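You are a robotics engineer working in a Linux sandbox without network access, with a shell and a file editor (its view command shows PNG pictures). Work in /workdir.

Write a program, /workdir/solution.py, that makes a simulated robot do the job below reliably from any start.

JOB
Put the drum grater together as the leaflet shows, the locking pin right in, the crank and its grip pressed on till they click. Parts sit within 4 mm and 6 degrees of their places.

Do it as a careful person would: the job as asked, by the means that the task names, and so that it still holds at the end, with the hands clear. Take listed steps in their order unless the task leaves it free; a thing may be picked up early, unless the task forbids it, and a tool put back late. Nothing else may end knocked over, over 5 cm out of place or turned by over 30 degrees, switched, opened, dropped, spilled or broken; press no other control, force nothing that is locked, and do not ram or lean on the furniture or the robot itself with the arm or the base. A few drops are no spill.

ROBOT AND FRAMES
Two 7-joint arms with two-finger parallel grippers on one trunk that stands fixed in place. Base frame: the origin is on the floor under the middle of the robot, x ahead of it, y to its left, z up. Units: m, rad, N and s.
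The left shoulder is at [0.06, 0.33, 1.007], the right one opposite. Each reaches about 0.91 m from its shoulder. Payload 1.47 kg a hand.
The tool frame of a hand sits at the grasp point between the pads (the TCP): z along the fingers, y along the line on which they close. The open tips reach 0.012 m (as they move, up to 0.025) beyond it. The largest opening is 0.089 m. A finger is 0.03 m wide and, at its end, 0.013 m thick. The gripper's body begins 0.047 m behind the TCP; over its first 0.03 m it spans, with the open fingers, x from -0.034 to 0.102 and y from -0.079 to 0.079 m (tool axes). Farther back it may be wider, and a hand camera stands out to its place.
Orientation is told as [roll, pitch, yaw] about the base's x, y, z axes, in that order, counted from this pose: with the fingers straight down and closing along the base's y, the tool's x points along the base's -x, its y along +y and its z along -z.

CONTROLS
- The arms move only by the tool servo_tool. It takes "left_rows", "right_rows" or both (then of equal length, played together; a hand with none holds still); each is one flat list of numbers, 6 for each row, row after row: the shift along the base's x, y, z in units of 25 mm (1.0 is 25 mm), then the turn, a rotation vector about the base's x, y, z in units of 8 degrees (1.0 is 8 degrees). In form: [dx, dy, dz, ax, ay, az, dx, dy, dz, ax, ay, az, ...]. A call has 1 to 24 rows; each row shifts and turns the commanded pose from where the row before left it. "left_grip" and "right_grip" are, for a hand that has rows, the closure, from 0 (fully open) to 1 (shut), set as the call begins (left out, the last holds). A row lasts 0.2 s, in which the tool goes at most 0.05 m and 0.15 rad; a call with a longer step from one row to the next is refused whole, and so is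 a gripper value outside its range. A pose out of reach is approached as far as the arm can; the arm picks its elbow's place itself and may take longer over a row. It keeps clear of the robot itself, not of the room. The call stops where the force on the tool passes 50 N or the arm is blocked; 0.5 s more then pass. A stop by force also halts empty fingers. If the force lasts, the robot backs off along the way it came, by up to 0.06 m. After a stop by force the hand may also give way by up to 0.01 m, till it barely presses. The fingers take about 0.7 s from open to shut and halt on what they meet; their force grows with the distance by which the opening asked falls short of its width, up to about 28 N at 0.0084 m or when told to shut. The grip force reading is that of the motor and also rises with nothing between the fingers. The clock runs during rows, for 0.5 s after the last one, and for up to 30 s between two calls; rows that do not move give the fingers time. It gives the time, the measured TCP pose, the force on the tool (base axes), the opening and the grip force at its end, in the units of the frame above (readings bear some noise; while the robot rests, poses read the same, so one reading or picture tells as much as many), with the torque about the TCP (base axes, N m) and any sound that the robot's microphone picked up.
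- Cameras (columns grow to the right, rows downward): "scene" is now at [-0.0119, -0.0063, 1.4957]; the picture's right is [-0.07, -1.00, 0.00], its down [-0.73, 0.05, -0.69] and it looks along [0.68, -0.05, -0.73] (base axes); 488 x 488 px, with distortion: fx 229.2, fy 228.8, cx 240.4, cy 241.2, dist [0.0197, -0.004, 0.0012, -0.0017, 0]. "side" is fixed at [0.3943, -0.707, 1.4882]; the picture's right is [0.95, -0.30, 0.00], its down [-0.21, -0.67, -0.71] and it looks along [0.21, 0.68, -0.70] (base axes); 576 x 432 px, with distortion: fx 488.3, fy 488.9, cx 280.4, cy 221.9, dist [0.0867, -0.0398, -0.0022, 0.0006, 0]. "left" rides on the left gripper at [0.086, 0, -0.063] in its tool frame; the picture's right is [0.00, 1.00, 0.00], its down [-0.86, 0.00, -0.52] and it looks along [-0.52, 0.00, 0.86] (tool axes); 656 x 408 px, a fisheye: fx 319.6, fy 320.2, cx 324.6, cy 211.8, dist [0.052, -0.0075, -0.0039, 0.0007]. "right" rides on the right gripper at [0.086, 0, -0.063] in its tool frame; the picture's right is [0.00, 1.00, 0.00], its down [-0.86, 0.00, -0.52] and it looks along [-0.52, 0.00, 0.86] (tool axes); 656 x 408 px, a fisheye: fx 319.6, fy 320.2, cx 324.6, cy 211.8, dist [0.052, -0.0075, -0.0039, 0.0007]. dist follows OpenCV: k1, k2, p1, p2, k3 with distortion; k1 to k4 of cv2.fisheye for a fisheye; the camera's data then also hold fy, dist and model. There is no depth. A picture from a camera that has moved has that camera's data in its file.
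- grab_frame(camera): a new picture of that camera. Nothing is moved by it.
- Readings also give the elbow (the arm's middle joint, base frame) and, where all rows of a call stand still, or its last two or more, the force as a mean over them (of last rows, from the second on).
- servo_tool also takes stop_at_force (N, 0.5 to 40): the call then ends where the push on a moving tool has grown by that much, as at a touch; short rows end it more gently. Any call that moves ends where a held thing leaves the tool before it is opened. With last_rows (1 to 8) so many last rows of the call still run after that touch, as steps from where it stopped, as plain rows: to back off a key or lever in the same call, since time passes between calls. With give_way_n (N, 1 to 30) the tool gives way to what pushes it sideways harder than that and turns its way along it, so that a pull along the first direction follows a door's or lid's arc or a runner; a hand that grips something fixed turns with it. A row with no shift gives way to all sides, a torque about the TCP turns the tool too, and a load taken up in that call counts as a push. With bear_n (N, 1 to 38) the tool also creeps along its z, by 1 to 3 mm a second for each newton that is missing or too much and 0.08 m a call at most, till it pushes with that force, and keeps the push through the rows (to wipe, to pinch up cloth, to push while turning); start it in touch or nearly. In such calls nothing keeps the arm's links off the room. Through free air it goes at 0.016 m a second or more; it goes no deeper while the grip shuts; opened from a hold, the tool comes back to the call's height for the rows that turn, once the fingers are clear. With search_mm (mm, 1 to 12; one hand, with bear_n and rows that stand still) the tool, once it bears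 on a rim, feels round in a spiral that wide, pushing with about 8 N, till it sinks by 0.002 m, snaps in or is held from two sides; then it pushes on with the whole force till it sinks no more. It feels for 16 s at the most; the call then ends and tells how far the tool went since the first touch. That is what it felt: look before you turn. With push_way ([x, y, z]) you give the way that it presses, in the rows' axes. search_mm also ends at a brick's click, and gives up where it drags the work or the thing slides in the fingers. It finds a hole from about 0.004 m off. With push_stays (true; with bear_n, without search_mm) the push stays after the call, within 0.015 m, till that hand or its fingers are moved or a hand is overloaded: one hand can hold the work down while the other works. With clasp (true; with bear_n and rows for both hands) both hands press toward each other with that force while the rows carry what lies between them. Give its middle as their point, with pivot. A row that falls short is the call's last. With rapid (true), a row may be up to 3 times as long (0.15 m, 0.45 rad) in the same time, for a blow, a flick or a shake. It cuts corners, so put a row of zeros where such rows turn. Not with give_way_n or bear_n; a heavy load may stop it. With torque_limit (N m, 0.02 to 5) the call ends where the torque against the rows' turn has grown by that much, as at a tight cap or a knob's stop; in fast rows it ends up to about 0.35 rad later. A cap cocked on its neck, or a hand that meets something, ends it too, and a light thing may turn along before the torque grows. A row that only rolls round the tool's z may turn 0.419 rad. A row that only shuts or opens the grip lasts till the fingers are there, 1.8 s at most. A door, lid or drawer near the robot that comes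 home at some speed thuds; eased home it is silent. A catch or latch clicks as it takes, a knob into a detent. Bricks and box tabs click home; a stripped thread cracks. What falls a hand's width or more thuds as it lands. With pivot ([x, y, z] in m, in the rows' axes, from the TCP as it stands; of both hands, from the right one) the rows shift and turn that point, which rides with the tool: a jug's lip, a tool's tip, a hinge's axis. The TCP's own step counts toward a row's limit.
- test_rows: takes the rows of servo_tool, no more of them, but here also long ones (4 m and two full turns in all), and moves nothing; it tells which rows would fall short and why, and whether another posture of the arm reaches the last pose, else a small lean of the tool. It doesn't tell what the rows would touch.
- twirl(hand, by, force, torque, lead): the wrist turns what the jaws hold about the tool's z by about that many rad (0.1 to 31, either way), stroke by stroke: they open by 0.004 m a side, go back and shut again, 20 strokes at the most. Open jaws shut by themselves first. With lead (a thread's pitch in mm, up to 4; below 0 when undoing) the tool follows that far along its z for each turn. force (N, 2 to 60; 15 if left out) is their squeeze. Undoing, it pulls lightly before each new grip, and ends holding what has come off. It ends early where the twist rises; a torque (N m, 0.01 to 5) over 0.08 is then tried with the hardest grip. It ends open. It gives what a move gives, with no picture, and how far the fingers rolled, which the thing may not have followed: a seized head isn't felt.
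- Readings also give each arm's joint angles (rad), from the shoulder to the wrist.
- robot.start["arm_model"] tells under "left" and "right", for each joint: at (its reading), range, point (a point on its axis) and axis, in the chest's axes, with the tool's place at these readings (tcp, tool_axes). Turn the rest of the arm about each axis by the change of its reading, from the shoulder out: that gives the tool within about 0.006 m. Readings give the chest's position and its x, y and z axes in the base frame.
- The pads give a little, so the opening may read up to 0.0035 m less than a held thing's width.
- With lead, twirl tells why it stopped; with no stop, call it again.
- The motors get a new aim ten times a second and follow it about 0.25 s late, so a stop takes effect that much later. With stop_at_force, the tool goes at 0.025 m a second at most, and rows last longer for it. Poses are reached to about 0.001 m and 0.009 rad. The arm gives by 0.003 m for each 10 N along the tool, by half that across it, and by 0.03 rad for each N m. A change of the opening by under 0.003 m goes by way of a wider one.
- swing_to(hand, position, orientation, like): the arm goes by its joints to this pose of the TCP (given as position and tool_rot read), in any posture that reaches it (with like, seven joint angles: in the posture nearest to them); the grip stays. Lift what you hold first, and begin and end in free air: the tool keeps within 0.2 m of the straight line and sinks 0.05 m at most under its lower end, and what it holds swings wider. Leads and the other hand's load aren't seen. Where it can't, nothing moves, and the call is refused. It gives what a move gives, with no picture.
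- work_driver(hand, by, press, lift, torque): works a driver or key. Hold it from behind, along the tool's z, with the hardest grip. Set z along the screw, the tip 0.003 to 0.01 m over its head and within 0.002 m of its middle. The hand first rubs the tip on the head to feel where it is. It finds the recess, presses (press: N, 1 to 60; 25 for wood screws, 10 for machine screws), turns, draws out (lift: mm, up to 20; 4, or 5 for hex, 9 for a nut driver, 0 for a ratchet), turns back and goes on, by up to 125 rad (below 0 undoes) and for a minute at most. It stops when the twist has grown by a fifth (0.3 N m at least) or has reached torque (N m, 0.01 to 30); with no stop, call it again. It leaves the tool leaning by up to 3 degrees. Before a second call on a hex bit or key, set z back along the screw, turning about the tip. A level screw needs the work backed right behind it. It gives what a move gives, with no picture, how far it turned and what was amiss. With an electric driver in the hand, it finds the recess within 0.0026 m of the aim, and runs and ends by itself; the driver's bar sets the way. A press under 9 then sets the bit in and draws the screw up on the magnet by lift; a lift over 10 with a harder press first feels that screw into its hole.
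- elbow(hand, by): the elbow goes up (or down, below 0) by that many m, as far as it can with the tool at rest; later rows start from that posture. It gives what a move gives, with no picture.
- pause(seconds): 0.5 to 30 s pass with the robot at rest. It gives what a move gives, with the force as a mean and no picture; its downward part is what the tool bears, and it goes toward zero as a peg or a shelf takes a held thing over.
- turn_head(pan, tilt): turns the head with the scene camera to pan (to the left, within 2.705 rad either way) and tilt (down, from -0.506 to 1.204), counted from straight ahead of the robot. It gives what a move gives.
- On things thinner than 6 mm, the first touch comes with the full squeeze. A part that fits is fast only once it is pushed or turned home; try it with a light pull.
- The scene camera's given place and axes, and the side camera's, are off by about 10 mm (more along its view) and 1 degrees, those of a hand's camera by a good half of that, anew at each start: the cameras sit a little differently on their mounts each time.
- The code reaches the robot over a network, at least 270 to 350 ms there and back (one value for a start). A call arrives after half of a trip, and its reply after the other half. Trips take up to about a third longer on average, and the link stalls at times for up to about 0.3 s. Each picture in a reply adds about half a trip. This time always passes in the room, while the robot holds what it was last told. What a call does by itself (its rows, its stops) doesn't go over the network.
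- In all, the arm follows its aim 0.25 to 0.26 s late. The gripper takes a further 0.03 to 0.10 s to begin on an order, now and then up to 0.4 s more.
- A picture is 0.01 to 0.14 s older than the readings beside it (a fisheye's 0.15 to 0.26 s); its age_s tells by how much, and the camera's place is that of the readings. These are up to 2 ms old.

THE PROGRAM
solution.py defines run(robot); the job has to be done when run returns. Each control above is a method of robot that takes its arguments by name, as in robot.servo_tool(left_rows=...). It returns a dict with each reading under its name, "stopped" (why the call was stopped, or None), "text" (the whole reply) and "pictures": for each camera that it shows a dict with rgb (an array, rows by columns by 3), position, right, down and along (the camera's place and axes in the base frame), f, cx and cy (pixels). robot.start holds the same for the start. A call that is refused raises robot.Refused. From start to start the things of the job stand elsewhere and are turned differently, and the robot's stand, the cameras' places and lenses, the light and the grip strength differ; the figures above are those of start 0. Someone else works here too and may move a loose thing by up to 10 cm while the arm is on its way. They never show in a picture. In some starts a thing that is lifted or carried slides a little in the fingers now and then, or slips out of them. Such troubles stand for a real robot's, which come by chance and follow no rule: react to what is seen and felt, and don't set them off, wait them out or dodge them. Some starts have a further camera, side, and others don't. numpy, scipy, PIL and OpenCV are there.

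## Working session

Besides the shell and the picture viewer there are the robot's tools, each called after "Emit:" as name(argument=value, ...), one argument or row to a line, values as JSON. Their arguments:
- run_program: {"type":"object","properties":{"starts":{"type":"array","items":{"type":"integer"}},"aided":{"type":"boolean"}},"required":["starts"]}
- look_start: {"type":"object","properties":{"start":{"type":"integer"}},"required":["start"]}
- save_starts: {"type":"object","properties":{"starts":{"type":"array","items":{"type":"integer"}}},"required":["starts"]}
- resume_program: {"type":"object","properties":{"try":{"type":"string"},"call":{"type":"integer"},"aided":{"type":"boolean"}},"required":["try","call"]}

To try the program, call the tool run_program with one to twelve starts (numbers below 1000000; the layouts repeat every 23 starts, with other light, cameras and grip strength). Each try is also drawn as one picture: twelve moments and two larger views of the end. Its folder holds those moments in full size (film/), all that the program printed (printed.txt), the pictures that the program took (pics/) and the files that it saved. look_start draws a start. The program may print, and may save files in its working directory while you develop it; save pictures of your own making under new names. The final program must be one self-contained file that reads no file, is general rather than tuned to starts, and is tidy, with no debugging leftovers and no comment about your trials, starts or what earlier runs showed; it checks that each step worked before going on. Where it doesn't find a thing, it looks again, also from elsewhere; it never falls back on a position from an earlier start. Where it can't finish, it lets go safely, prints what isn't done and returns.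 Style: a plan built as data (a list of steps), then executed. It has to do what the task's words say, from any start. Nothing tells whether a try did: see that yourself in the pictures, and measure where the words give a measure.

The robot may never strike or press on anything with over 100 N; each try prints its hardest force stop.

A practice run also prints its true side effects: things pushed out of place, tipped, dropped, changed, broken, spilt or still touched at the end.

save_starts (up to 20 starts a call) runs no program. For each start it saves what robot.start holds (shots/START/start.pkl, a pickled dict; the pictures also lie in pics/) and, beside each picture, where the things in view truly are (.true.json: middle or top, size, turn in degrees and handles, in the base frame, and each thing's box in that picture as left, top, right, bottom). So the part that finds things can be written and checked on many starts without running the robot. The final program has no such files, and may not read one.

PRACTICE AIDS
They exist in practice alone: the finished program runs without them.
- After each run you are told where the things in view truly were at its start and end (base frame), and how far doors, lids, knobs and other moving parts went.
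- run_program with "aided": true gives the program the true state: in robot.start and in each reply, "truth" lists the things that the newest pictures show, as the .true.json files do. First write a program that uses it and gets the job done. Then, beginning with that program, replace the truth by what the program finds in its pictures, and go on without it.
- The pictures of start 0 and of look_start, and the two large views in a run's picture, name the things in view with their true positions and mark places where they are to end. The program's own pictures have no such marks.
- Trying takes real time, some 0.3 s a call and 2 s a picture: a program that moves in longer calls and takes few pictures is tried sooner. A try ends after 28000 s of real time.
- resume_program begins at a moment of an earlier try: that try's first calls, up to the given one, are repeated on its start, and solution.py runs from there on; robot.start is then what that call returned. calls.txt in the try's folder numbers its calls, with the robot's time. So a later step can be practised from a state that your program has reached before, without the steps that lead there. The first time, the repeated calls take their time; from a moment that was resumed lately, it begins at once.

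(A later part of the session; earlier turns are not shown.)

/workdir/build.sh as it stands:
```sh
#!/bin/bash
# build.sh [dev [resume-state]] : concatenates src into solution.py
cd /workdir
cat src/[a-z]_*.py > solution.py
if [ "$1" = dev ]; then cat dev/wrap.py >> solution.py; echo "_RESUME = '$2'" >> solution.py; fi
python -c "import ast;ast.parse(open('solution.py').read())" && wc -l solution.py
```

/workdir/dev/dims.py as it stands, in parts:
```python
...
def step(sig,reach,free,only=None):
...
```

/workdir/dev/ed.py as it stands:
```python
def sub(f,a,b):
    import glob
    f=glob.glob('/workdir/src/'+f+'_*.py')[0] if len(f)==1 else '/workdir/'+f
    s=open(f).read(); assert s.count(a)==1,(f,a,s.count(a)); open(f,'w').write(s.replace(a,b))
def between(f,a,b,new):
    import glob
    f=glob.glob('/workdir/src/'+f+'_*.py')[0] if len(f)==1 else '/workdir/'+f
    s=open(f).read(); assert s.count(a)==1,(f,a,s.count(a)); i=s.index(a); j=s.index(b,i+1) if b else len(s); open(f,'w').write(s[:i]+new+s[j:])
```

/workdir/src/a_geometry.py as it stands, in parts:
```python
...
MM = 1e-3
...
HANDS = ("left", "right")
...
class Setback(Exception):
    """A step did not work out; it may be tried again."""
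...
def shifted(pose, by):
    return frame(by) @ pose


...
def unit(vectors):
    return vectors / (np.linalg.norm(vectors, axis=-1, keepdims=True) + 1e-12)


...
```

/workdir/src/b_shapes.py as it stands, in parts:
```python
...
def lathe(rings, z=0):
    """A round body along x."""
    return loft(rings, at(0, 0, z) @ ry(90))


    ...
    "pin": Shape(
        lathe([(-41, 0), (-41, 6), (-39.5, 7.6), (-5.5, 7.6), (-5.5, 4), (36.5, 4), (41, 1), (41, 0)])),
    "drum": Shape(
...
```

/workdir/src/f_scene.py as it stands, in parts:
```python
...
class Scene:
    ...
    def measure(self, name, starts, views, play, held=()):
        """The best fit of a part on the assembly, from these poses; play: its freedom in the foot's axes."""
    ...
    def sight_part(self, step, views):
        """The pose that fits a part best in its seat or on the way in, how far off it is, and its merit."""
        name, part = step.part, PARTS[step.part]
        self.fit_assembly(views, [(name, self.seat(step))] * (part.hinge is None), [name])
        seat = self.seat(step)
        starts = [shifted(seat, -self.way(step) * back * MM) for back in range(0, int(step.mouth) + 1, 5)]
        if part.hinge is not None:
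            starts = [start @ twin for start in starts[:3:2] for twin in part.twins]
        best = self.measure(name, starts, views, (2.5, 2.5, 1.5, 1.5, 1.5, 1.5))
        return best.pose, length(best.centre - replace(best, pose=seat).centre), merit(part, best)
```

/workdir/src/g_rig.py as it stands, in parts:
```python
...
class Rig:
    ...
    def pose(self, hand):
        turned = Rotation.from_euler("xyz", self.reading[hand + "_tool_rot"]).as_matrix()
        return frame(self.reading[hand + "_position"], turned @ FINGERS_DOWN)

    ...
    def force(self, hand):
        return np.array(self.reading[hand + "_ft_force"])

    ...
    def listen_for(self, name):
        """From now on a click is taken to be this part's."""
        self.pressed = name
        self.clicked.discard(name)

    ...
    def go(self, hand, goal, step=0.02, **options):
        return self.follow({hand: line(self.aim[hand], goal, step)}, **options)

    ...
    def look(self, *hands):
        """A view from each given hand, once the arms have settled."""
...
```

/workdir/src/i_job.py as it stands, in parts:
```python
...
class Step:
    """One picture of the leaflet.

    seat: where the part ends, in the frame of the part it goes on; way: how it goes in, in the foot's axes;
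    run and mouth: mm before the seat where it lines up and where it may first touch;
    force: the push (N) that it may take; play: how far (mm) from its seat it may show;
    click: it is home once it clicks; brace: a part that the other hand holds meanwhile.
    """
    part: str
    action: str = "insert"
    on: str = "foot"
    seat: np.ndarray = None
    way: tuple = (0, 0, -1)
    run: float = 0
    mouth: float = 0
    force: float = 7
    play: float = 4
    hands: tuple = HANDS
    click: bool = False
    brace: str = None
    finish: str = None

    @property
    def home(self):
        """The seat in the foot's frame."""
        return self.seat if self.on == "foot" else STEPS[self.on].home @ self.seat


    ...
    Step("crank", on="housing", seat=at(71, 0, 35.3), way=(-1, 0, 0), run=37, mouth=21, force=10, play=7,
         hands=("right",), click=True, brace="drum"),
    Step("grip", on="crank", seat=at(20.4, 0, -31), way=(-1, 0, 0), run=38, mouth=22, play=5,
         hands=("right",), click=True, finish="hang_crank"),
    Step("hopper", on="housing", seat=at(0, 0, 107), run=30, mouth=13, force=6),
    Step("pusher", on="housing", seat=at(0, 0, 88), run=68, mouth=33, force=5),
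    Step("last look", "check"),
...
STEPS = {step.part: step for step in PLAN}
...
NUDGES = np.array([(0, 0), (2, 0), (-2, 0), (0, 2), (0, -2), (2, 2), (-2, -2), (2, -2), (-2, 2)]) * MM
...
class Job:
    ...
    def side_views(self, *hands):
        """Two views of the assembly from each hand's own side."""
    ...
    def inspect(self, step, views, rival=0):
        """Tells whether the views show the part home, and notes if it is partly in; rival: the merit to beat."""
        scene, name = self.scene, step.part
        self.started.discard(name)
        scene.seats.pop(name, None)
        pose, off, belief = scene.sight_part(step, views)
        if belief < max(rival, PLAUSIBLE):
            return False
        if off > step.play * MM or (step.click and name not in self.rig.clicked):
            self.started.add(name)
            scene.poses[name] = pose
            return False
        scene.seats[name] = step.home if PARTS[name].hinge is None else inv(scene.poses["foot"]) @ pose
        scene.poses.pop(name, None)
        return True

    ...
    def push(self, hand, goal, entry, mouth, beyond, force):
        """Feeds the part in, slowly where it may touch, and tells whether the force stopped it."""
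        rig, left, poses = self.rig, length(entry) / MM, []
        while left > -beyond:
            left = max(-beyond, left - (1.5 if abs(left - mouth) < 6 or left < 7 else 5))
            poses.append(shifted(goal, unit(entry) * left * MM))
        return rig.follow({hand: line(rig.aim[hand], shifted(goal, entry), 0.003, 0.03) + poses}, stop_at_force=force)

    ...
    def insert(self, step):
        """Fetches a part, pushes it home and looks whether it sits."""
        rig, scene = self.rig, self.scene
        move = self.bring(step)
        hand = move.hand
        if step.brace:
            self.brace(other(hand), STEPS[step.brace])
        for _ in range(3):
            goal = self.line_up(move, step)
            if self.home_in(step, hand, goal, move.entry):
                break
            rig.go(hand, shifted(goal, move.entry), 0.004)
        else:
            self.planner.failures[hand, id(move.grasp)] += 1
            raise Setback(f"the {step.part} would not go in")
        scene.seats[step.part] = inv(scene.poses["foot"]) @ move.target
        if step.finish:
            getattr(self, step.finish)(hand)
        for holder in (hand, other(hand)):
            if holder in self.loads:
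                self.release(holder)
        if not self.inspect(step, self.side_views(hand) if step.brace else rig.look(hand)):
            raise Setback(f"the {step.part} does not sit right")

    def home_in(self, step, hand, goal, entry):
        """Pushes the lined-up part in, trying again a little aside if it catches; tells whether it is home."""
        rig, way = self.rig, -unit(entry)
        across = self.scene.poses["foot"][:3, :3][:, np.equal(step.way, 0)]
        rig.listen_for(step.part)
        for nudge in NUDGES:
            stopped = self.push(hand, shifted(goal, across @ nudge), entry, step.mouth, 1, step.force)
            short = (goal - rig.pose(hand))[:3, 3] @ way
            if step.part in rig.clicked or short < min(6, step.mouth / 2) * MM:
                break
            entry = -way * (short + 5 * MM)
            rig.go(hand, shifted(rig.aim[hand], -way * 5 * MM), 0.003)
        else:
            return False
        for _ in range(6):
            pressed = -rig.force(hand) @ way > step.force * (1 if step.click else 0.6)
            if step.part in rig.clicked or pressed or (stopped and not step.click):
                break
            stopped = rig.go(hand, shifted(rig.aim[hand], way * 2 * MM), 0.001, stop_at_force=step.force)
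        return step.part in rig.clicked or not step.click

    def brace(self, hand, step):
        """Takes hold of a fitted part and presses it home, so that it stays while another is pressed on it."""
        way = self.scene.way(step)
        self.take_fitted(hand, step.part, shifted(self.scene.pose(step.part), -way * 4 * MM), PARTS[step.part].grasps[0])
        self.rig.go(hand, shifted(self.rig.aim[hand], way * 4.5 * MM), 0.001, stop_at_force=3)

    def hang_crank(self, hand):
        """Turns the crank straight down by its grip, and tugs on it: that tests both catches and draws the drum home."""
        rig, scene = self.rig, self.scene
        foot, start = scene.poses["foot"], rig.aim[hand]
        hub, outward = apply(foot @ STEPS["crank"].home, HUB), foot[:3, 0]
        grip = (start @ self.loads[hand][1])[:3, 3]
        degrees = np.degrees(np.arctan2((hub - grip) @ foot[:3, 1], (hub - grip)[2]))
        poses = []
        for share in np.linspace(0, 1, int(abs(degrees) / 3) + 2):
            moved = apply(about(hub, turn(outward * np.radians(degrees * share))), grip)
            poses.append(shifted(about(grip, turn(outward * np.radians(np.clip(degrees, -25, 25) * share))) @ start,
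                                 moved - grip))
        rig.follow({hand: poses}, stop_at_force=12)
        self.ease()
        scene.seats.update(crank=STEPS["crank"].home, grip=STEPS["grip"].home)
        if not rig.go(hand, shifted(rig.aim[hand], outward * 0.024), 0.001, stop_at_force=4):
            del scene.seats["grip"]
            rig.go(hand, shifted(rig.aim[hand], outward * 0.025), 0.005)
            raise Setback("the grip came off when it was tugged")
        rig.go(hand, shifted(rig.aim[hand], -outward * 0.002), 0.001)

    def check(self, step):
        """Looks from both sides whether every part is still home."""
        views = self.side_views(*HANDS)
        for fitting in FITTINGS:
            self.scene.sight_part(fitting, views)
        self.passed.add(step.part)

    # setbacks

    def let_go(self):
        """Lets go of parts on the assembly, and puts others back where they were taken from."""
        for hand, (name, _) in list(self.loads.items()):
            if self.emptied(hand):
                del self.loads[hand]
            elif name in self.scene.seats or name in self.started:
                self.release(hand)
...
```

```bash
cd /workdir/dev && python - <<'E'
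from ed import *
sub('b',"lathe([(-41, 0), (-41, 6), (-39.5, 7.6), (-5.5, 7.6),","lathe([(-41, 0), (-41, 6.7), (-39.8, 7.8), (-5.5, 7.8),")
sub('f',"best = self.measure(name, starts, views, (2.5, 2.5, 1.5, 1.5, 1.5, 1.5))","best = self.measure(name, starts, views, (*np.where(step.way, 2.5, 0.8), 1.5, 1.5, 1.5))")
sub('i',"""    force: the push (N) that it may take; play: how far (mm) from its seat it may show;
    click: it is home once it clicks; brace: a part that the other hand holds meanwhile.
""","""    force: the push (N) that it may take; play: how far (mm) from its seat it may show;
    until: it is pushed until it is "felt", until it "clicks", or until it is "near" and sinks the rest by itself;
    brace: a part that the other hand holds meanwhile; finish: what the hand does before it lets go.
""")
sub('i',"    click: bool = False\n","    until: str = \"felt\"\n")
sub('i','hands=("right",), click=True, brace','hands=("right",), until="clicks", brace')
sub('i','hands=("right",), click=True, finish','hands=("right",), until="clicks", finish')
sub('i','run=68, mouth=33, force=5)','run=68, mouth=33, force=5, play=6, until="near")')
sub('i','(step.click and name not in self.rig.clicked)','(step.until == "clicks" and name not in self.rig.clicked)')
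between('i',"    def home_in(","    def brace(",'''    def home_in(self, step, hand, goal, entry):
        """Pushes the lined-up part in, trying again a little aside if it catches; tells whether it is home."""
        rig, way, clicks = self.rig, -unit(entry), step.until == "clicks"
        across = self.scene.poses["foot"][:3, :3][:, np.equal(step.way, 0)]
        rig.listen_for(step.part)
        for nudge in NUDGES:
            stopped = self.push(hand, shifted(goal, across @ nudge), entry, step.mouth,
                                -2 if step.until == "near" else 1, step.force)
            short = (goal - rig.pose(hand))[:3, 3] @ way
            if step.part in rig.clicked or short < min(6, step.mouth / 2) * MM:
                break
            entry = -way * (short + 5 * MM)
            rig.go(hand, shifted(rig.aim[hand], -way * 5 * MM), 0.003)
        else:
            return False
        for _ in range(0 if step.until == "near" else 6):
            pressed = -rig.force(hand) @ way > step.force * (1 if clicks else 0.6)
            if step.part in rig.clicked or pressed or (stopped and not clicks):
                break
            stopped = rig.go(hand, shifted(rig.aim[hand], way * 2 * MM), 0.001, stop_at_force=step.force)
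        return step.part in rig.clicked or not clicks

''')
sub('i',"""        if not self.inspect(step, self.side_views(hand) if step.brace else rig.look(hand)):
""","""        seen_home = not step.brace and self.inspect(step, rig.look(hand))
        if not (seen_home or self.inspect(step, self.side_views(hand))):
""")
sub('i',"""        rig.go(hand, shifted(rig.aim[hand], -outward * 0.002), 0.001)
""","")
between('i',"    def check(","    # setbacks",'''    def check(self, step):
        """Looks from both sides whether the parts that could have worked loose are still home."""
        views = self.side_views(*HANDS)
        for name in ("tub", "pin", "drum", "crank", "grip", "hopper"):
            if not self.inspect(STEPS[name], views):
                raise Setback(f"the {name} has worked loose")
        self.passed.add(step.part)

''')
E
cd .. && ./build.sh dev
```

```text
2035 solution.py
```

Emit:
run_program(
  starts=[47,48,49,50,51,52,53,55,56,58,59,60],
  aided=true,
)

```text
start 47: the simulator could not run this start; take another

start 48: the simulator could not run this start; take another

start 49: the simulator could not run this start; take another

start 50: the program ran to its end; ended at 2350 s after 907 calls; force stops 0; side effects: none; picture: runs/027_start50/film.png
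truly, at the start (base frame, m): grater foot middle [0.627, -0.129, 0.762], turned -83.0 degrees; catch tub middle [0.788, 0.0, 0.765], turned 154.0 degrees; grater column middle [0.491, 0.181, 0.792], turned 171.0 degrees; grater housing middle [0.784, -0.141, 0.8], turned 162.0 degrees; locking pin middle [0.54, 0.137, 0.752], turned -96.0 degrees; grater drum middle [0.625, 0.209, 0.767], turned 53.0 degrees; feed hopper middle [0.681, -0.407, 0.761], turned 173.0 degrees; food pusher middle [0.742, -0.507, 0.785], turned -10.0 degrees; grater crank middle [0.554, -0.363, 0.756], turned -5.0 degrees; crank grip middle [0.525, -0.458, 0.756], turned 85.0 degrees; crank tray middle [0.645, -0.408, 0.746], turned -95.0 degrees; drum tray middle [0.639, 0.202, 0.746], turned -96.0 degrees
truly, at the end (base frame, m): grater foot middle [0.546, -0.069, 0.762], turned -92.0 degrees; catch tub middle [0.547, -0.011, 0.781], turned 88.0 degrees; grater column middle [0.545, -0.094, 0.804], turned 88.0 degrees; grater housing middle [0.546, -0.093, 0.88], turned -92.0 degrees; locking pin middle [0.526, -0.093, 0.835], turned -93.0 degrees; grater drum middle [0.546, -0.091, 0.885], turned 177.0 degrees; feed hopper middle [0.546, -0.093, 0.944], turned -92.0 degrees; food pusher middle [0.741, -0.579, 0.761], turned 7.0 degrees; grater crank middle [0.544, -0.162, 0.854], turned -8.0 degrees; crank grip middle [0.544, -0.182, 0.823], turned 178.0 degrees; crank tray middle [0.648, -0.407, 0.746], turned -95.0 degrees; drum tray middle [0.639, 0.201, 0.746], turned -96.0 degrees
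Setback with the foot: the foot is not where it was slid to
Setback with the tub: the tub would not go in
Setback with the pusher: the pusher is not where it was
Setback with the pusher: the pusher was not found
Setback with the pusher: the pusher is not where it was
Setback with the pusher: the pusher was not found
Setback with the pusher: the pusher was not found
Setback with the pusher: the pusher was not found
Not done: pusher, last look

start 51: the program ran to its end; ended at 901 s after 362 calls; force stops 0; side effects: none; picture: runs/027_start51/film.png
truly, at the start (base frame, m): grater foot middle [0.53, -0.045, 0.762], turned 118.0 degrees; catch tub middle [0.689, 0.229, 0.769], turned -169.0 degrees; grater column middle [0.803, 0.206, 0.788], turned 162.0 degrees; grater housing middle [0.716, -0.174, 0.8], turned 73.0 degrees; locking pin middle [0.491, 0.146, 0.752], turned -89.0 degrees; grater drum middle [0.567, 0.228, 0.767], turned 90.0 degrees; feed hopper middle [0.664, -0.406, 0.761], turned 6.0 degrees; food pusher middle [0.503, -0.531, 0.781], turned -128.0 degrees; grater crank middle [0.521, -0.297, 0.756], turned 1.0 degrees; crank grip middle [0.503, -0.395, 0.756], turned 90.0 degrees; drum tray middle [0.582, 0.223, 0.746], turned -89.0 degrees; crank tray middle [0.616, -0.332, 0.746], turned -89.0 degrees
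truly, at the end (base frame, m): grater foot middle [0.493, -0.039, 0.762], turned -95.0 degrees; catch tub middle [0.498, 0.019, 0.781], turned 85.0 degrees; grater column middle [0.868, 0.181, 0.755], turned 142.0 degrees; grater housing middle [0.716, -0.174, 0.8], turned 73.0 degrees; locking pin middle [0.491, 0.146, 0.752], turned -89.0 degrees; grater drum middle [0.567, 0.228, 0.767], turned 86.0 degrees; feed hopper middle [0.664, -0.406, 0.761], turned 6.0 degrees; food pusher middle [0.503, -0.531, 0.781], turned -128.0 degrees; grater crank middle [0.521, -0.297, 0.756], turned 1.0 degrees; crank grip middle [0.503, -0.395, 0.756], turned 90.0 degrees; crank tray middle [0.616, -0.332, 0.746], turned -89.0 degrees; drum tray middle [0.582, 0.223, 0.746], turned -89.0 degrees
Setback with the column: the part slipped out of the fingers
Setback with the column: the part slipped out of the fingers
Setback with the column: the column is not where it was
Setback with the column: the column was not found
Setback with the column: the column is not where it was
Setback with the column: the column was not found
Not done: column, housing, pin, drum, crank, grip, hopper, pusher, last look

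start 52: the program ran to its end; ended at 883 s after 315 calls; force stops 0; side effects: none; picture: runs/027_start52/film.png
truly, at the start (base frame, m): grater foot middle [0.562, 0.014, 0.762], turned -14.0 degrees; catch tub middle [0.731, 0.387, 0.769], turned 160.0 degrees; grater column middle [0.584, 0.158, 0.788], turned 142.0 degrees; grater housing middle [0.647, -0.316, 0.804], turned 132.0 degrees; locking pin middle [0.509, 0.273, 0.752], turned -93.0 degrees; grater drum middle [0.59, 0.35, 0.767], turned 87.0 degrees; feed hopper middle [0.588, -0.191, 0.761], turned -88.0 degrees; food pusher middle [0.522, -0.302, 0.785], turned -14.0 degrees; grater crank middle [0.492, -0.203, 0.756], turned 2.0 degrees; crank grip middle [0.475, -0.301, 0.756], turned 92.0 degrees; crank tray middle [0.587, -0.236, 0.746], turned -88.0 degrees; drum tray middle [0.605, 0.343, 0.746], turned -93.0 degrees
truly, at the end (base frame, m): grater foot middle [0.479, 0.021, 0.762], turned -84.0 degrees; catch tub middle [0.473, 0.078, 0.781], turned 97.0 degrees; grater column middle [0.481, -0.003, 0.804], turned 96.0 degrees; grater housing middle [0.481, -0.002, 0.88], turned -84.0 degrees; locking pin middle [0.463, -0.005, 0.835], turned -84.0 degrees; grater drum middle [0.481, 0.0, 0.885], turned -174.0 degrees; feed hopper middle [0.481, -0.003, 0.944], turned -83.0 degrees; food pusher middle [0.479, -0.003, 0.949], turned 7.0 degrees; grater crank middle [0.489, -0.071, 0.854], turned -9.0 degrees; crank grip middle [0.492, -0.091, 0.823], turned 6.0 degrees; drum tray middle [0.605, 0.343, 0.746], turned -93.0 degrees; crank tray middle [0.587, -0.236, 0.746], turned -88.0 degrees
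The grater is put together.

start 53: the simulator could not run this start; take another

start 55: the program did not end by itself; ended at 37 s after 31 calls; force stops 0; side effects: none; picture: runs/027_start55/film.png
truly, at the start (base frame, m): grater foot middle [0.609, -0.004, 0.762], turned -172.0 degrees; catch tub middle [0.761, 0.392, 0.769], turned -123.0 degrees; grater column middle [0.58, 0.116, 0.788], turned 21.0 degrees; grater housing middle [0.868, -0.002, 0.8], turned 84.0 degrees; locking pin middle [0.587, 0.239, 0.752], turned -89.0 degrees; grater drum middle [0.663, 0.321, 0.767], turned 89.0 degrees; feed hopper middle [0.799, -0.115, 0.757], turned 34.0 degrees; food pusher middle [0.659, -0.141, 0.781], turned -122.0 degrees; grater crank middle [0.602, -0.29, 0.756], turned -6.0 degrees; crank grip middle [0.57, -0.384, 0.756], turned 82.0 degrees; drum tray middle [0.678, 0.316, 0.746], turned -89.0 degrees; crank tray middle [0.691, -0.337, 0.746], turned -96.0 degrees
truly, at the end (base frame, m): grater foot middle [0.609, -0.004, 0.762], turned -172.0 degrees; catch tub middle [0.761, 0.392, 0.769], turned -123.0 degrees; grater column middle [0.58, 0.116, 0.788], turned 21.0 degrees; grater housing middle [0.868, -0.002, 0.8], turned 84.0 degrees; locking pin middle [0.587, 0.239, 0.752], turned -89.0 degrees; grater drum middle [0.663, 0.321, 0.767], turned 89.0 degrees; feed hopper middle [0.799, -0.115, 0.757], turned 34.0 degrees; food pusher middle [0.659, -0.141, 0.781], turned -122.0 degrees; grater crank middle [0.602, -0.29, 0.756], turned -6.0 degrees; crank grip middle [0.57, -0.384, 0.756], turned 82.0 degrees; drum tray middle [0.678, 0.316, 0.746], turned -89.0 degrees; crank tray middle [0.691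, -0.337, 0.746], turned -96.0 degrees; processor work bowl middle [0.15, 0.71, 0.961], turned -90.0 degrees

start 56: the program ran to its end; ended at 1547 s after 555 calls; force stops 0; side effects: grater crank on the floor; picture: runs/027_start56/film.png
truly, at the start (base frame, m): grater foot middle [0.608, -0.128, 0.762], turned 178.0 degrees; catch tub middle [0.779, 0.046, 0.765], turned 152.0 degrees; grater column middle [0.722, 0.177, 0.792], turned 97.0 degrees; grater housing middle [0.724, -0.423, 0.804], turned -32.0 degrees; locking pin middle [0.522, 0.127, 0.752], turned -83.0 degrees; grater drum middle [0.589, 0.216, 0.767], turned 113.0 degrees; feed hopper middle [0.569, -0.433, 0.761], turned -179.0 degrees; food pusher middle [0.585, -0.533, 0.781], turned -33.0 degrees; grater crank middle [0.511, -0.32, 0.756], turned 2.0 degrees; crank grip middle [0.495, -0.418, 0.756], turned 96.0 degrees; crank tray middle [0.607, -0.353, 0.746], turned -88.0 degrees; drum tray middle [0.605, 0.213, 0.746], turned -83.0 degrees
truly, at the end (base frame, m): grater foot middle [0.498, -0.072, 0.762], turned -95.0 degrees; catch tub middle [0.502, -0.014, 0.781], turned 85.0 degrees; grater column middle [0.496, -0.097, 0.804], turned 85.0 degrees; grater housing middle [0.496, -0.095, 0.88], turned -95.0 degrees; locking pin middle [0.478, -0.095, 0.835], turned -97.0 degrees; grater drum middle [0.496, -0.088, 0.885], turned -133.0 degrees; feed hopper middle [0.569, -0.433, 0.761], turned -179.0 degrees; food pusher middle [0.585, -0.533, 0.781], turned -33.0 degrees; grater crank middle [0.034, -0.284, 0.019], turned 177.0 degrees; crank grip middle [0.495, -0.418, 0.756], turned 91.0 degrees; crank tray middle [0.607, -0.353, 0.746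], turned -88.0 degrees; drum tray middle [0.606, 0.211, 0.746], turned -83.0 degrees
Setback with the crank: the crank would not go in
Setback with the crank: the crank does not sit right
Setback with the crank: no grasp takes the crank to its place
Setback with the crank: no grasp takes the crank to its place
Setback with the crank: no grasp takes the crank to its place
Setback with the crank: no grasp takes the crank to its place
Not done: crank, grip, hopper, pusher, last look

start 58: the program did not end by itself; ended at 33 s after 29 calls; force stops 0; side effects: none; picture: runs/027_start58/film.png
truly, at the start (base frame, m): grater foot middle [0.57, -0.101, 0.762], turned -99.0 degrees; catch tub middle [0.766, 0.262, 0.769], turned -9.0 degrees; grater column middle [0.546, 0.238, 0.792], turned -9.0 degrees; grater housing middle [0.732, 0.004, 0.8], turned -50.0 degrees; locking pin middle [0.589, 0.161, 0.752], turned -76.0 degrees; grater drum middle [0.644, 0.258, 0.767], turned 74.0 degrees; feed hopper middle [0.741, -0.142, 0.757], turned -68.0 degrees; food pusher middle [0.59, -0.446, 0.785], turned 97.0 degrees; grater crank middle [0.53, -0.365, 0.756], turned -1.0 degrees; crank grip middle [0.508, -0.462, 0.756], turned 87.0 degrees; drum tray middle [0.66, 0.257, 0.746], turned -76.0 degrees; crank tray middle [0.624, -0.403, 0.746], turned -91.0 degrees
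truly, at the end (base frame, m): grater foot middle [0.57, -0.101, 0.762], turned -99.0 degrees; catch tub middle [0.766, 0.262, 0.769], turned -9.0 degrees; grater column middle [0.546, 0.238, 0.792], turned -9.0 degrees; grater housing middle [0.732, 0.004, 0.8], turned -50.0 degrees; locking pin middle [0.589, 0.161, 0.752], turned -76.0 degrees; grater drum middle [0.644, 0.258, 0.767], turned 74.0 degrees; feed hopper middle [0.741, -0.142, 0.757], turned -68.0 degrees; food pusher middle [0.59, -0.446, 0.785], turned 97.0 degrees; grater crank middle [0.53, -0.365, 0.756], turned -1.0 degrees; crank grip middle [0.508, -0.462, 0.756], turned 87.0 degrees; crank tray middle [0.624, -0.403, 0.746], turned -91.0 degrees; drum tray middle [0.66, 0.257, 0.746], turned -76.0 degrees

start 59: the simulator could not run this start; take another

start 60: the simulator could not run this start; take another
```

```bash
cd /workdir; dmesg 2>/dev/null | grep -i "killed process" | tail -12; ls runs | grep 027; for s in 55 58 47; do tail -3 runs/027_start$s/log.txt; cat runs/027_start$s/printed.txt; done; dev/S 027; free -m
```

```text
027_start47
027_start48
027_start49
027_start50
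027_start51
027_start52
027_start53
027_start55
027_start56
027_start58
027_start59
027_start60
 28    34s     . servo lx8 p[ 466.9  411.5 1008.3] F[ 0.  -0.3 -0.1] w89.0 rx8 p[ 467.1 -410.4 1008.7] F[ 0.1 -0.6  0.5] w88.7 {'left_grip': 0.0, 'right_grip': 0.0} 
 30    36s     view#8 left
 31    36s     view#9 right
 26    31s     . servo lx8 p[ 465.4  410.4 1006. ] F[-0.8 -0.4  0.4] w88.7 rx8 p[ 468.3 -409.6 1008.2] F[ 0.6 -0.3 -1.1] w88.7 {'left_grip': 0.0, 'right_grip': 0.0} 
 28    32s     view#8 left
 29    32s     view#9 right
 30    34s     find column  -> 0.70 err[-0.4 -0.7 -0. ] yaw-1.3 tilt0 (truth of 30) [2s]
 30    34s     find housing  -> 0.68 err[-0.7  0.3 -0. ] yaw-0.3 tilt0 (truth of 30) [3s]
 30    34s     find pin  -> 0.67 err[-0.3 -0.6 -0.2] yaw-1.4 tilt90 (truth of 30) [2s]
== 027_start47  30    34s   | 
== 027_start48  29    37s   | 
== 027_start49  26    27s   | 
== 027_start50 907  2350s E | Setback with the foot: the foot is not where it was slid to;Setback with the tub: the tub would not go in;Setback with the pusher: the pusher is not where it was;Setback with the pusher: the pusher was not found;Setback with the pusher: the pusher is not where it was;Setback with the pusher: the pusher was not found;Setback with the pusher: the pusher was not found;Setback with the pusher: the pus
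== 027_start51 362   901s E | Setback with the column: the part slipped out of the fingers;Setback with the column: the part slipped out of the fingers;Setback with the column: the column is not where it was;Setback with the column: the column was not found;Setback with the column: the column is not where it was;Setback with the column: the column was not found;Not done: column, housing, pin, drum, crank, grip, hopper, pusher,
 77 201s . servo lx18 p[762.7 173.5 941.6] F[-0.1 -0.4 -0.2] w0.1 stopped in row 7 (left hand): the held thing left the tool
125 312s . servo lx18 p[757. 163.5 944.4] F[ 0. -1.6 1.4] w0.0 stopped in row 7 (left hand): the held thing left the tool
== 027_start52 315   883s E | The grater is put together.;
== 027_start53  27    29s   | 
== 027_start55  31    36s   | 
== 027_start56 555  1547s E | Setback with the crank: the crank would not go in;Setback with the crank: the crank does not sit right;Setback with the crank: no grasp takes the crank to its place;Setback with the crank: no grasp takes the crank to its place;Setback with the crank: no grasp takes the crank to its place;Setback with the crank: no grasp takes the crank to its place;Not done: crank, grip, hopper, pusher, last look;
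309 818s . servo lx0 p[501.3 -32. 894.2] F[-0.5 1. 0.3] w46.1 rx7 p[ 521.4 -155.6 969. ] F[-0.8 0.4 -0.3] w19.0 heard: pop, thud, thud, thud
== 027_start58  29    32s   | 
== 027_start59  29    31s   | 
== 027_start60  28    29s   | 
               total        used        free      shared  buff/cache   available
Mem:            3987         400        2944          13         903        3586
Swap:              0           0           0
```

```bash
cd /workdir && dev/L 027_start51 | awk '/insert column/{p=1} p' | grep -v "find \(housing\|pin\|drum\|crank\|grip\|hopper\|pusher\)" | head -90
```

```text
 66 167s insert column
 66 167s next_move column -> 
 66 167s approach 
 68 174s . servo lx12 p[785.1 214.2 891.5] F[0.1 0.8 0.5] w44.2 
 70 176s in_place column -> True score0.64 seen161 err[ 0.3 0.2 -0. ] yaw-0.5 tilt0 
 70 176s confirm column -> True err[0.4 0.4 0. ] yaw-0.6 tilt0 
 70 176s take 
 70 176s reach_down left 
 71 189s . servo lx13 p[800.5 206.3 832.6] F[-0.4 -0.4 0. ] w44.2 sf7 
 73 191s in_place column -> True score0.69 seen233 err[ 0.3 0.6 -0. ] yaw-0.5 tilt0 
 74 195s . servo lx1 p[800.3 206.6 832.5] F[-0.8 -0.1 -0.2] w29.9 
 75 197s . servo lx3 p[800.3 205.9 852. ] F[ 0.2 -0.2 -1.9] w29.9 
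 75 197s carry 
 77 201s . servo lx18 p[762.7 173.5 941.6] F[-0.1 -0.4 -0.2] w0.1 stopped in row 7 (left hand): the held thing left the tool
 77 201s SETBACK the part slipped out of the fingers
 77 201s review column
 77 201s let_go
 77 201s survey 
 78 203s . elbow lx0 p[764.7 174.5 943.2] F[0.5 0.2 0. ] w0.1 
 81 210s . servo lx15 p[463.4 210.3 988.1] F[ 0.2 0.1 -0.4] w88.3 rx15 p[ 462. -208.7 987.1] F[-0.3 -0.3 0.4] w88.6 
 87 221s . servo lx7 p[ 647.5 217. 1002.2] F[-0.4 0.2 0.2] w88.3 rx7 p[ 646.9 -218.7 1002. ] F[0. 0.7 0.1] w88.6 
 93 232s . servo lx11 p[723.6 304.7 976.2] F[-0.3 -0.5 0.5] w88.3 rx11 p[ 725.1 -304.6 975.9] F[1.4 0.6 0.5] w88.6 
 99 243s . servo lx8 p[638.3 508.3 977.5] F[-0.6 -0.2 -0.4] w88.3 rx8 p[ 638.3 -508.3 977.9] F[-0.6 -1.1 0.6] w88.6 
104 252s . elbow rx0 p[ 638.7 -508. 978. ] F[-0.4 0.1 -0.4] w88.6 
106 256s . servo lx8 p[487.1 329.4 981.5] F[-0.2 0.2 0.3] w88.3 rx8 p[ 486.7 -328.7 981.1] F[ 0.1 0.2 -0.4] w88.6 
109 258s find column -> 0.71 err[-0.2 0. 0. ] yaw0.0 tilt0 
109 258s insert column
109 258s next_move column -> 
109 258s approach 
110 277s . elbow rx0 p[ 486.7 -329.2 981. ] F[-0.2 -0.6 0.6] w88.6 
112 281s . servo rx6 p[ 466.6 -410.8 1009. ] F[-0.1 -0.3 0.9] w88.6 
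113 283s . elbow lx0 p[487.8 330.1 981.5] F[ 0.5 -0.1 0.2] w88.3 
115 289s . servo lx15 p[784.1 206.2 894. ] F[-0.3 0.2 -0.3] w44.5 
117 292s in_place column -> True score0.61 seen162 err[-0.6 0. 0. ] yaw-0.4 tilt0 
117 292s confirm column -> True err[-0.4 0. 0. ] yaw-0.4 tilt0 
117 292s take 
117 292s reach_down left 
118 298s . servo lx15 p[800.3 204.6 829.5] F[0.3 0.9 0. ] w44.5 sf7 
120 300s in_place column -> True score0.69 seen222 err[-0.8 0.1 -0. ] yaw-0.7 tilt0 
121 304s . servo lx1 p[800.3 204.4 829.9] F[ 0.8 -0.3 0. ] w30.0 
122 306s . servo lx3 p[800.5 203.4 851.2] F[-0.3 0. -2.1] w30.0 
122 306s carry 
123 308s . elbow lx0 p[800.7 203.3 850.9] F[-0.5 0.2 -1.7] w30.0 
125 312s . servo lx18 p[757. 163.5 944.4] F[ 0. -1.6 1.4] w0.0 stopped in row 7 (left hand): the held thing left the tool
125 312s SETBACK the part slipped out of the fingers
125 312s review column
125 312s let_go
125 312s survey 
126 314s . elbow lx0 p[757.4 167.8 942.7] F[0.6 0.5 0. ] w0.0 
128 318s . elbow rx0 p[ 466.4 -411. 1009.2] F[-0.2 -0.7 -0.1] w88.6 
130 324s . servo lx16 p[ 559.5 195.1 1011.1] F[ 0.7 0. -0.6] w88.9 rx16 p[ 560.5 -191.6 1012.4] F[ 0.6 -0.2 0.6] w88.6 
135 332s . elbow rx0 p[ 560.3 -191.6 1012.3] F[-0.1 0.1 0.4] w88.6 
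137 337s . servo lx11 p[ 690.2 164.4 1007.5] F[-0.3 0.8 0.4] w88.9 rx11 p[ 688.2 -164.4 1008. ] F[-0.3 -0.8 0.2] w88.6 
142 346s . elbow rx0 p[ 688.1 -164.8 1008.1] F[ 0.5 0. -0.8] w88.6 
144 351s . servo lx9 p[ 685.3 418.6 1009.5] F[ 0. -0.1 -0.2] w88.9 rx9 p[ 685. -416.1 1009.1] F[ 0.5 -0.5 -0.1] w88.6 
149 359s . elbow rx0 p[ 685.3 -415.7 1009.5] F[ 0.7 0.2 -0.7] w88.6 
151 364s . servo lx8 p[ 467.2 411.8 1007.4] F[-0.2 0.8 -1.3] w88.9 rx8 p[ 469.2 -409.3 1010.4] F[-0.1 -0.4 0.1] w88.6 
154 366s find column -> 0.50 err[-364.3 -698.2 33. ] yaw0.0 tilt90 
154 366s side_views left right
156 391s . servo lx15 p[503.3 38.6 937.7] F[-0.2 0.5 0.1] w88.9 
160 399s . servo lx9 p[496.7 40.2 936.3] F[ 0.8 -0.2 -0.1] w88.9 
164 409s . servo lx18 p[ 467. 412.6 1008.6] F[ 0. 0.2 -0.8] w88.9 
165 411s . elbow rx0 p[ 469. -409. 1010.7] F[-0.1 0. 0.9] w88.6 
167 418s . servo rx20 p[ 476.5 -166.6 936.5] F[0.3 0.4 0. ] w88.6 
171 426s . servo rx9 p[ 485.1 -165.3 935. ] F[ 0. -0.5 -0.4] w88.6 
173 428s sight_part column -> off1.6 merit0.27 est[ 0.5 -0. 1.6] true[-275.8 354.4 -49. ] tilt90
173 428s inspect column 0.50 -> False
173 428s insert column
173 428s next_move column -> 
173 428s approach 
175 439s . servo rx21 p[ 530.3 -484.7 894. ] F[-0.2 0.5 0.3] w43.5 
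177 441s in_place column -> False score0.38 seen300 err[-361.5 -702.6 33. ] yaw-1.5 tilt90 
177 441s confirm column -> False err[-315.5 -577.3 37. ] yaw42.2 tilt90 
177 441s next_move column -> 
177 441s approach 
178 446s . elbow rx0 p[ 530.2 -484.7 894. ] F[-0.7 0.5 0.2] w43.5 
180 450s . servo rx9 p[ 551.1 -396.5 899.3] F[-0.2 0.6 1.2] w43.5 
182 452s in_place column -> False score0.06 seen259 err[-318.8 -578.6 37. ] yaw42.9 tilt90 
182 452s SETBACK the column is not where it was
182 452s review column
182 452s let_go
182 452s survey 
183 457s . elbow lx0 p[ 467.1 412.7 1008.3] F[ 0.4 0.5 -0.4] w88.9 
186 464s . servo lx15 p[461.4 208.8 986.1] F[-0.1 0.4 -0.3] w88.9 rx15 p[ 462.5 -208.4 988.6] F[-0.8 -0.3 0. ] w88.6 
190 472s . elbow lx0 p[461.2 208.5 986.1] F[ 0.7 -0.1 0.2] w88.9 
192 475s . elbow rx0 p[ 462.4 -208.4 988.4] F[-0.3 0.7 -0.6] w88.6 
194 479s . servo lx7 p[ 646.6 218.6 1001.2] F[ 0.4 -0.7 0.8] w88.9 rx7 p[ 645.8 -218.9 1002.8] F[ 0.8 0.6 -0.4] w88.6 
198 487s . elbow lx0 p[ 646.1 218.7 1001.1] F[-0.6 -0.4 -0.1] w88.9 
201 493s . servo lx11 p[725.6 304.6 977.5] F[-0.9 0.9 0.1] w88.9 rx11 p[ 725.5 -304. 973.9] F[ 0.1 -0.7 0.5] w88.6 
205 501s . elbow lx0 p[725.5 304.5 977.4] F[-0.1 -0.3 0.2] w88.9 
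```

```bash
cd /workdir && dev/L 027_start56 | awk '/insert crank/{p=1} p' | head -90
```

```text
168 449s insert crank
168 449s next_move crank -> 
168 449s approach 
170 458s . servo lx15 p[ 466.2 409.1 1010.5] F[ 0.1 -0.9 0.9] w52.2 T[-1. -2. 3.] 
171 460s . elbow rx0 p[ 467.9 -410.9 1006.6] F[-0.4 -0.2 -0.8] w60.2 T[1. 0. 1.] 
173 466s . servo rx17 p[ 543.3 -313.1 834.4] F[1.1 0. 0. ] w25.2 T[-1. 0. 0.] 
175 468s in_place crank -> True score0.81 seen126 err[-0.1 -0.7 -0.3] yaw0.6 tilt90 
175 468s confirm crank -> True err[ 0.2 -0.6 -0.3] yaw0.5 tilt90 
175 468s take 
175 468s reach_down right 
176 475s . servo rx14 p[ 524.2 -315.8 774. ] F[-0.5 -0.1 0.6] w25.2 sf7 
178 477s in_place crank -> True score0.72 seen100 err[-0.1 -0.5 -0.3] yaw0.4 tilt90 
179 480s . servo rx1 p[ 524.3 -315.9 774.2] F[-0.6 -1.5 0.5] w11.8 T[2. 1. 1.] 
180 483s . servo rx3 p[ 523.9 -315.9 793.2] F[-0.3 0.4 0.1] w11.8 T[-4. 3. 0.] 
180 483s carry 
182 488s . servo rx13 p[ 521.1 -200.2 917.6] F[-0.3 0. 0.6] w11.8 T[ 1. -1. 3.] 
182 488s brace left drum
182 488s take_fitted left drum 
183 490s . elbow lx0 p[ 466.3 409.9 1010.6] F[-0.4 -0.4 -1.5] w52.2 rx0 p[ 520.9 -200.4 917.2] F[ 0.7 0.4 -0.5] w11.8 
185 496s . servo lx16 p[502.7 -27.9 958.6] F[-0.7 -0.3 0.5] w60.3 rx0 p[ 521.6 -200.4 917.5] F[-0.9 0.2 -0.6] w11.8 
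185 496s reach_down left 
186 501s . servo lx14 p[503.2 -29.1 893. ] F[ 0.1 -0.2 0. ] w60.3 rx0 p[ 521.6 -200.5 917.4] F[-0.4 -0.6 -0.2] w11.8 sf7 
187 503s . servo lx1 p[503.2 -29.6 893.7] F[0.7 0.1 0.3] w45.7 rx0 p[ 521.6 -200.5 917.4] F[ 0.6 0.1 -0.4] w11.8 
188 506s . servo lx5 p[502.3 -32.3 894.3] F[2.3 1.2 0.1] w45.7 rx0 p[ 521.6 -200.4 917.4] F[-0.6 -0.4 0. ] w11.8 sf3 
188 506s line_up crank
190 508s fit_held crank -> score0.66 d[2.3 0.3 1.3] r[0.1 6.4 0.6] err[ 2.2 -0.3 -1.5] yaw-1.1 tilt90 
190 508s sight_seat crank -> d[1.3 1.1 0.1] foot err[-0.6 -1.5 0.8] yaw-0.8 tilt0 
191 512s . servo lx0 p[502.5 -32.5 894.3] F[-0.3 3.5 1.7] w45.7 rx1 p[ 520. -204.3 919.2] F[ 0.1 -0.4 -0.2] w11.8 T[ 9. -2. -1.] T[0. 4. 1.] sf10 
193 514s fit_held crank -> score0.63 d[-0.8 0. -0.4] r[ 0. -1.5 -0.2] err[ 1.6 -0.2 -0.8] yaw-1.4 tilt90 
193 514s sight_seat crank -> d[1. 1.5 0. ] foot err[ 0. -1.9 0.7] yaw-1.5 tilt0 
193 514s home_in crank right 
194 521s . servo lx0 p[503.1 -30. 893.8] F[0.7 1.5 1. ] w45.7 rx17 p[ 523.6 -181.1 919.5] F[-0.1 -1.7 -0.4] w11.8 T[-1. 0. 0.] T[-10. -1. 5.] sf10 stopped in row 15 (right hand): F
195 523s . servo lx0 p[503.3 -30.1 893.9] F[-1. 0.2 -0.1] w45.7 rx2 p[ 522.4 -185.7 920.1] F[-0.7 0. -0.4] w11.8 T[ 0. 0. -1.] T[-1. -1. 0.] 
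196 526s . servo lx0 p[505.1 -24.8 894. ] F[-1.1 1.1 -0.3] w45.7 rx10 p[ 526.3 -176.6 919.3] F[-0.4 -0.6 -0.8] w11.8 T[-1. 0. -8.] T[-4. -2. 0.] sf10 stopped in row 9 (right hand): F
197 528s . servo lx0 p[505. -25.2 894. ] F[0.2 0.2 0. ] w45.7 rx2 p[ 525.8 -181.2 919.7] F[ 0.3 0. -0.2] w11.8 T[ 2. 3. -6.] T[-3. 0. -2.] 
198 532s . servo lx0 p[506.6 -21.3 894.1] F[-1.2 6.1 0.9] w45.7 rx8 p[ 522.8 -172.3 919.7] F[-0.5 -7.4 0.4] w11.8 T[ -8. 3. -14.] T[-26. 3. 22.] sf10 
199 534s . servo lx0 p[506.9 -20.5 894. ] F[-1.5 7.8 1.9] w45.7 rx2 p[ 523. -171.1 919.8] F[ 0.2 -9.7 2.7] w11.8 T[-11. 4. -24.] T[-32. 7. 26.] sf10 
200 536s . servo lx0 p[507.1 -19.4 894.2] F[-1.5 9.2 2.4] w45.7 rx2 p[ 523.1 -169.9 919.5] F[ 0. -11.4 2.6] w11.8 T[ -8. 2. -22.] T[-29. 12. 32.] sf10 
201 540s . servo lx0 p[505.1 -25.3 893.7] F[-1. 0.5 0.3] w45.7 rx11 p[ 520. -205.1 919.1] F[ 0.3 -0.7 0.4] w11.8 T[ 1. 1. -4.] T[ 2. -1. 5.] 
201 540s line_up crank
203 542s fit_held crank -> score0.66 d[-0.5 0. -0.2] r[ 0. -0.6 -0.1] err[ 0.6 -0.5 -0.9] yaw-0.9 tilt90 
203 542s sight_seat crank -> d[0. 0.1 0.2] foot err[ 1. -0.9 0.7] yaw-0.4 tilt0 
203 542s home_in crank right 
204 550s . servo lx0 p[506.9 -19.9 894.2] F[-1.7 1. 0.7] w45.7 rx18 p[ 526.1 -170.9 918.9] F[ 0.7 -0.5 -0.5] w11.8 T[ 3. 1. -3.] T[-2. -1. 1.] sf10 stopped in row 18 (right hand): F
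205 552s . servo lx0 p[507.1 -19.3 894. ] F[-1. 3.2 0.5] w45.7 rx2 p[ 526.2 -170. 919. ] F[-0.6 -3.6 0.3] w11.8 T[-2. 2. -8.] T[-8. 4. 14.] sf10 
206 554s . servo lx0 p[507.2 -18.4 894. ] F[-0.2 3.8 0.1] w45.7 rx2 p[ 526.7 -168.9 919.2] F[ 0.2 -4.9 0. ] w11.8 T[-1. -2. -6.] T[-18. 3. 12.] sf10 
207 556s . servo lx0 p[507.6 -17.6 894.1] F[-0.4 6.2 0.4] w45.7 rx2 p[ 526.8 -168.1 919.2] F[ 0.3 -6.2 0.3] w11.8 T[ -7. 0. -16.] T[-24. 2. 19.] sf10 
208 558s . servo lx0 p[508. -16.8 893.9] F[-0.3 6.9 1. ] w45.7 rx2 p[ 526.9 -167.2 919.2] F[ 0.1 -7.6 0.6] w11.8 T[ -5. 0. -11.] T[-26. -1. 21.] sf10 
209 560s . servo lx0 p[508.6 -15.6 894.2] F[-1.4 9. 1.3] w45.7 rx2 p[ 528. -165.9 919. ] F[ 0.1 -10.5 1.6] w11.8 T[-11. 2. -12.] T[-34. 10. 34.] sf10 
210 564s . servo lx0 p[506.6 -20.4 893.8] F[ 0.5 -0.1 -0.2] w45.7 rx11 p[ 522.2 -203.1 918.9] F[-0.2 0.4 1.1] w11.8 T[3. 4. 0.] T[0. 3. 1.] 
210 564s line_up crank
212 566s fit_held crank -> score0.68 d[ 0.3 -0. -0.1] r[-0. -0.2 -0.2] err[ 1.3 -0.5 -1.1] yaw-0.4 tilt89 
212 566s sight_seat crank -> d[-0.3 -0.7 0.2] foot err[ 1.6 -0.7 0.7] yaw0.3 tilt0 
212 566s home_in crank right 
213 573s . servo lx0 p[507.8 -16.4 893.9] F[-0.8 6.8 1.5] w45.7 rx17 p[ 527.8 -167.2 918.8] F[ 0.5 -8.4 0.8] w11.8 T[ -6. 1. -17.] T[-26. 1. 26.] sf10 
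214 575s . servo lx0 p[508.3 -15.9 894. ] F[-2.4 7.1 1.6] w45.7 rx2 p[ 528. -166.5 918.8] F[-0.8 -9.6 0.3] w11.8 T[-10. 4. -20.] T[-30. 1. 27.] sf10 
215 577s . servo lx0 p[508.3 -15.2 894. ] F[-1.6 9.4 2.4] w45.7 rx2 p[ 527.6 -165.6 919. ] F[ 0.4 -10.1 -0.1] w11.8 T[-12. 7. -23.] T[-32. -3. 31.] sf10 
216 581s . servo lx0 p[506.9 -20.4 894.1] F[-0.3 -0.6 0.4] w45.7 rx11 p[ 522.6 -201. 918.9] F[ 0.3 0.2 -0.1] w11.8 T[ 6. -1. 1.] T[3. 4. 1.] 
216 581s SETBACK the crank would not go in
216 581s review crank
216 581s let_go
216 581s release left
217 583s . servo lx1 p[506.9 -20.4 894.2] F[-0.1 -0.9 0.3] w61.2 rx0 p[ 522.4 -200.8 918.2] F[0.1 0.2 0.1] w11.8 
218 586s . servo lx8 p[506.3 -19.7 959.2] F[0. 0. 0.8] w61.2 rx0 p[ 522.4 -200.8 918.2] F[ 0.7 -0.2 0.5] w11.8 
220 592s . servo lx15 p[ 472. 422.8 1006.3] F[-0.8 0. 0.3] w61.2 rx0 p[ 522.4 -200.6 918.2] F[-0.7 -0.1 -0.8] w11.8 
220 592s set_down 
220 592s carry 
222 597s . servo rx10 p[ 523.9 -315.5 799.7] F[0.6 0. 0.5] w11.8 T[-1. -5. -2.] 
223 600s . servo rx15 p[ 523.7 -313.7 775.5] F[-0.7 -0.5 0.7] w11.8 T[-2. -2. 0.] sf4 stopped in row 9 (right hand): F
223 600s release right
224 602s . servo rx1 p[ 523.7 -313.7 775.5] F[-0.1 -1.1 -0.2] w27.8 
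225 605s . servo rx7 p[ 545. -313.4 836.9] F[-0.6 -0.1 0.4] w27.8 
225 605s survey 
226 608s . elbow lx0 p[ 472. 422.3 1006.2] F[ 1.2 0.5 -0.2] w61.2 
229 615s . servo lx18 p[466.4 218.4 984.8] F[0.2 0.4 0.4] w88.9 rx18 p[ 462.8 -209. 987.2] F[ 0.3 0.1 -1.2] w89.0 
233 622s . elbow lx0 p[466.4 218.4 984.8] F[ 0.3 -0.2 0.4] w88.9 
236 628s . servo lx7 p[ 647.1 220.1 1002.3] F[ 0.5 0.5 -0.4] w88.9 rx7 p[ 645.3 -219. 1002.1] F[-0.3 0. 0.5] w89.0 
240 635s . elbow lx0 p[ 646.8 220.1 1002. ] F[ 0.5 0. -0.7] w88.9 
243 641s . servo lx11 p[725.6 304.3 974.8] F[-1.7 0.4 -0.3] w88.9 rx11 p[ 725.6 -304.7 974.6] F[-0.1 -0.4 0.1] w89.0 
247 649s . elbow lx0 p[725.3 303.6 974.6] F[ 0.1 -0.4 -0.2] w88.9 
250 654s . servo lx8 p[636.7 509.1 977.2] F[-0.6 0.6 0.1] w88.9 rx8 p[ 638.2 -506.1 975.7] F[0.2 0.2 0.5] w89.0 
254 662s . elbow lx0 p[636.6 509.2 976.1] F[-0.6 -0.1 0.4] w88.9 
256 665s . elbow rx0 p[ 638.7 -506.4 975.9] F[ 0.3 -0.3 -0.5] w89.0 
258 670s . servo lx8 p[487.5 327.4 981.9] F[-0.3 0.2 -0.2] w88.9 rx8 p[ 487.2 -331.3 981.7] F[ 0. 0.5 -0.3] w89.0 
261 672s find crank -> 0.82 err[ 0.4 0.1 -0.3] yaw-0.4 tilt90 
261 672s find grip -> 0.83 err[-0.1 -0.6 -0.3] yaw2.8 tilt90 
261 672s find hopper -> 0.82 err[ 0.5 -0.2 -0. ] yaw0.2 tilt0 
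261 672s find pusher -> 0.80 err[ 0.4 -0.6 0. ] yaw-1.6 tilt0 
261 672s insert crank
261 672s next_move crank -> 
```

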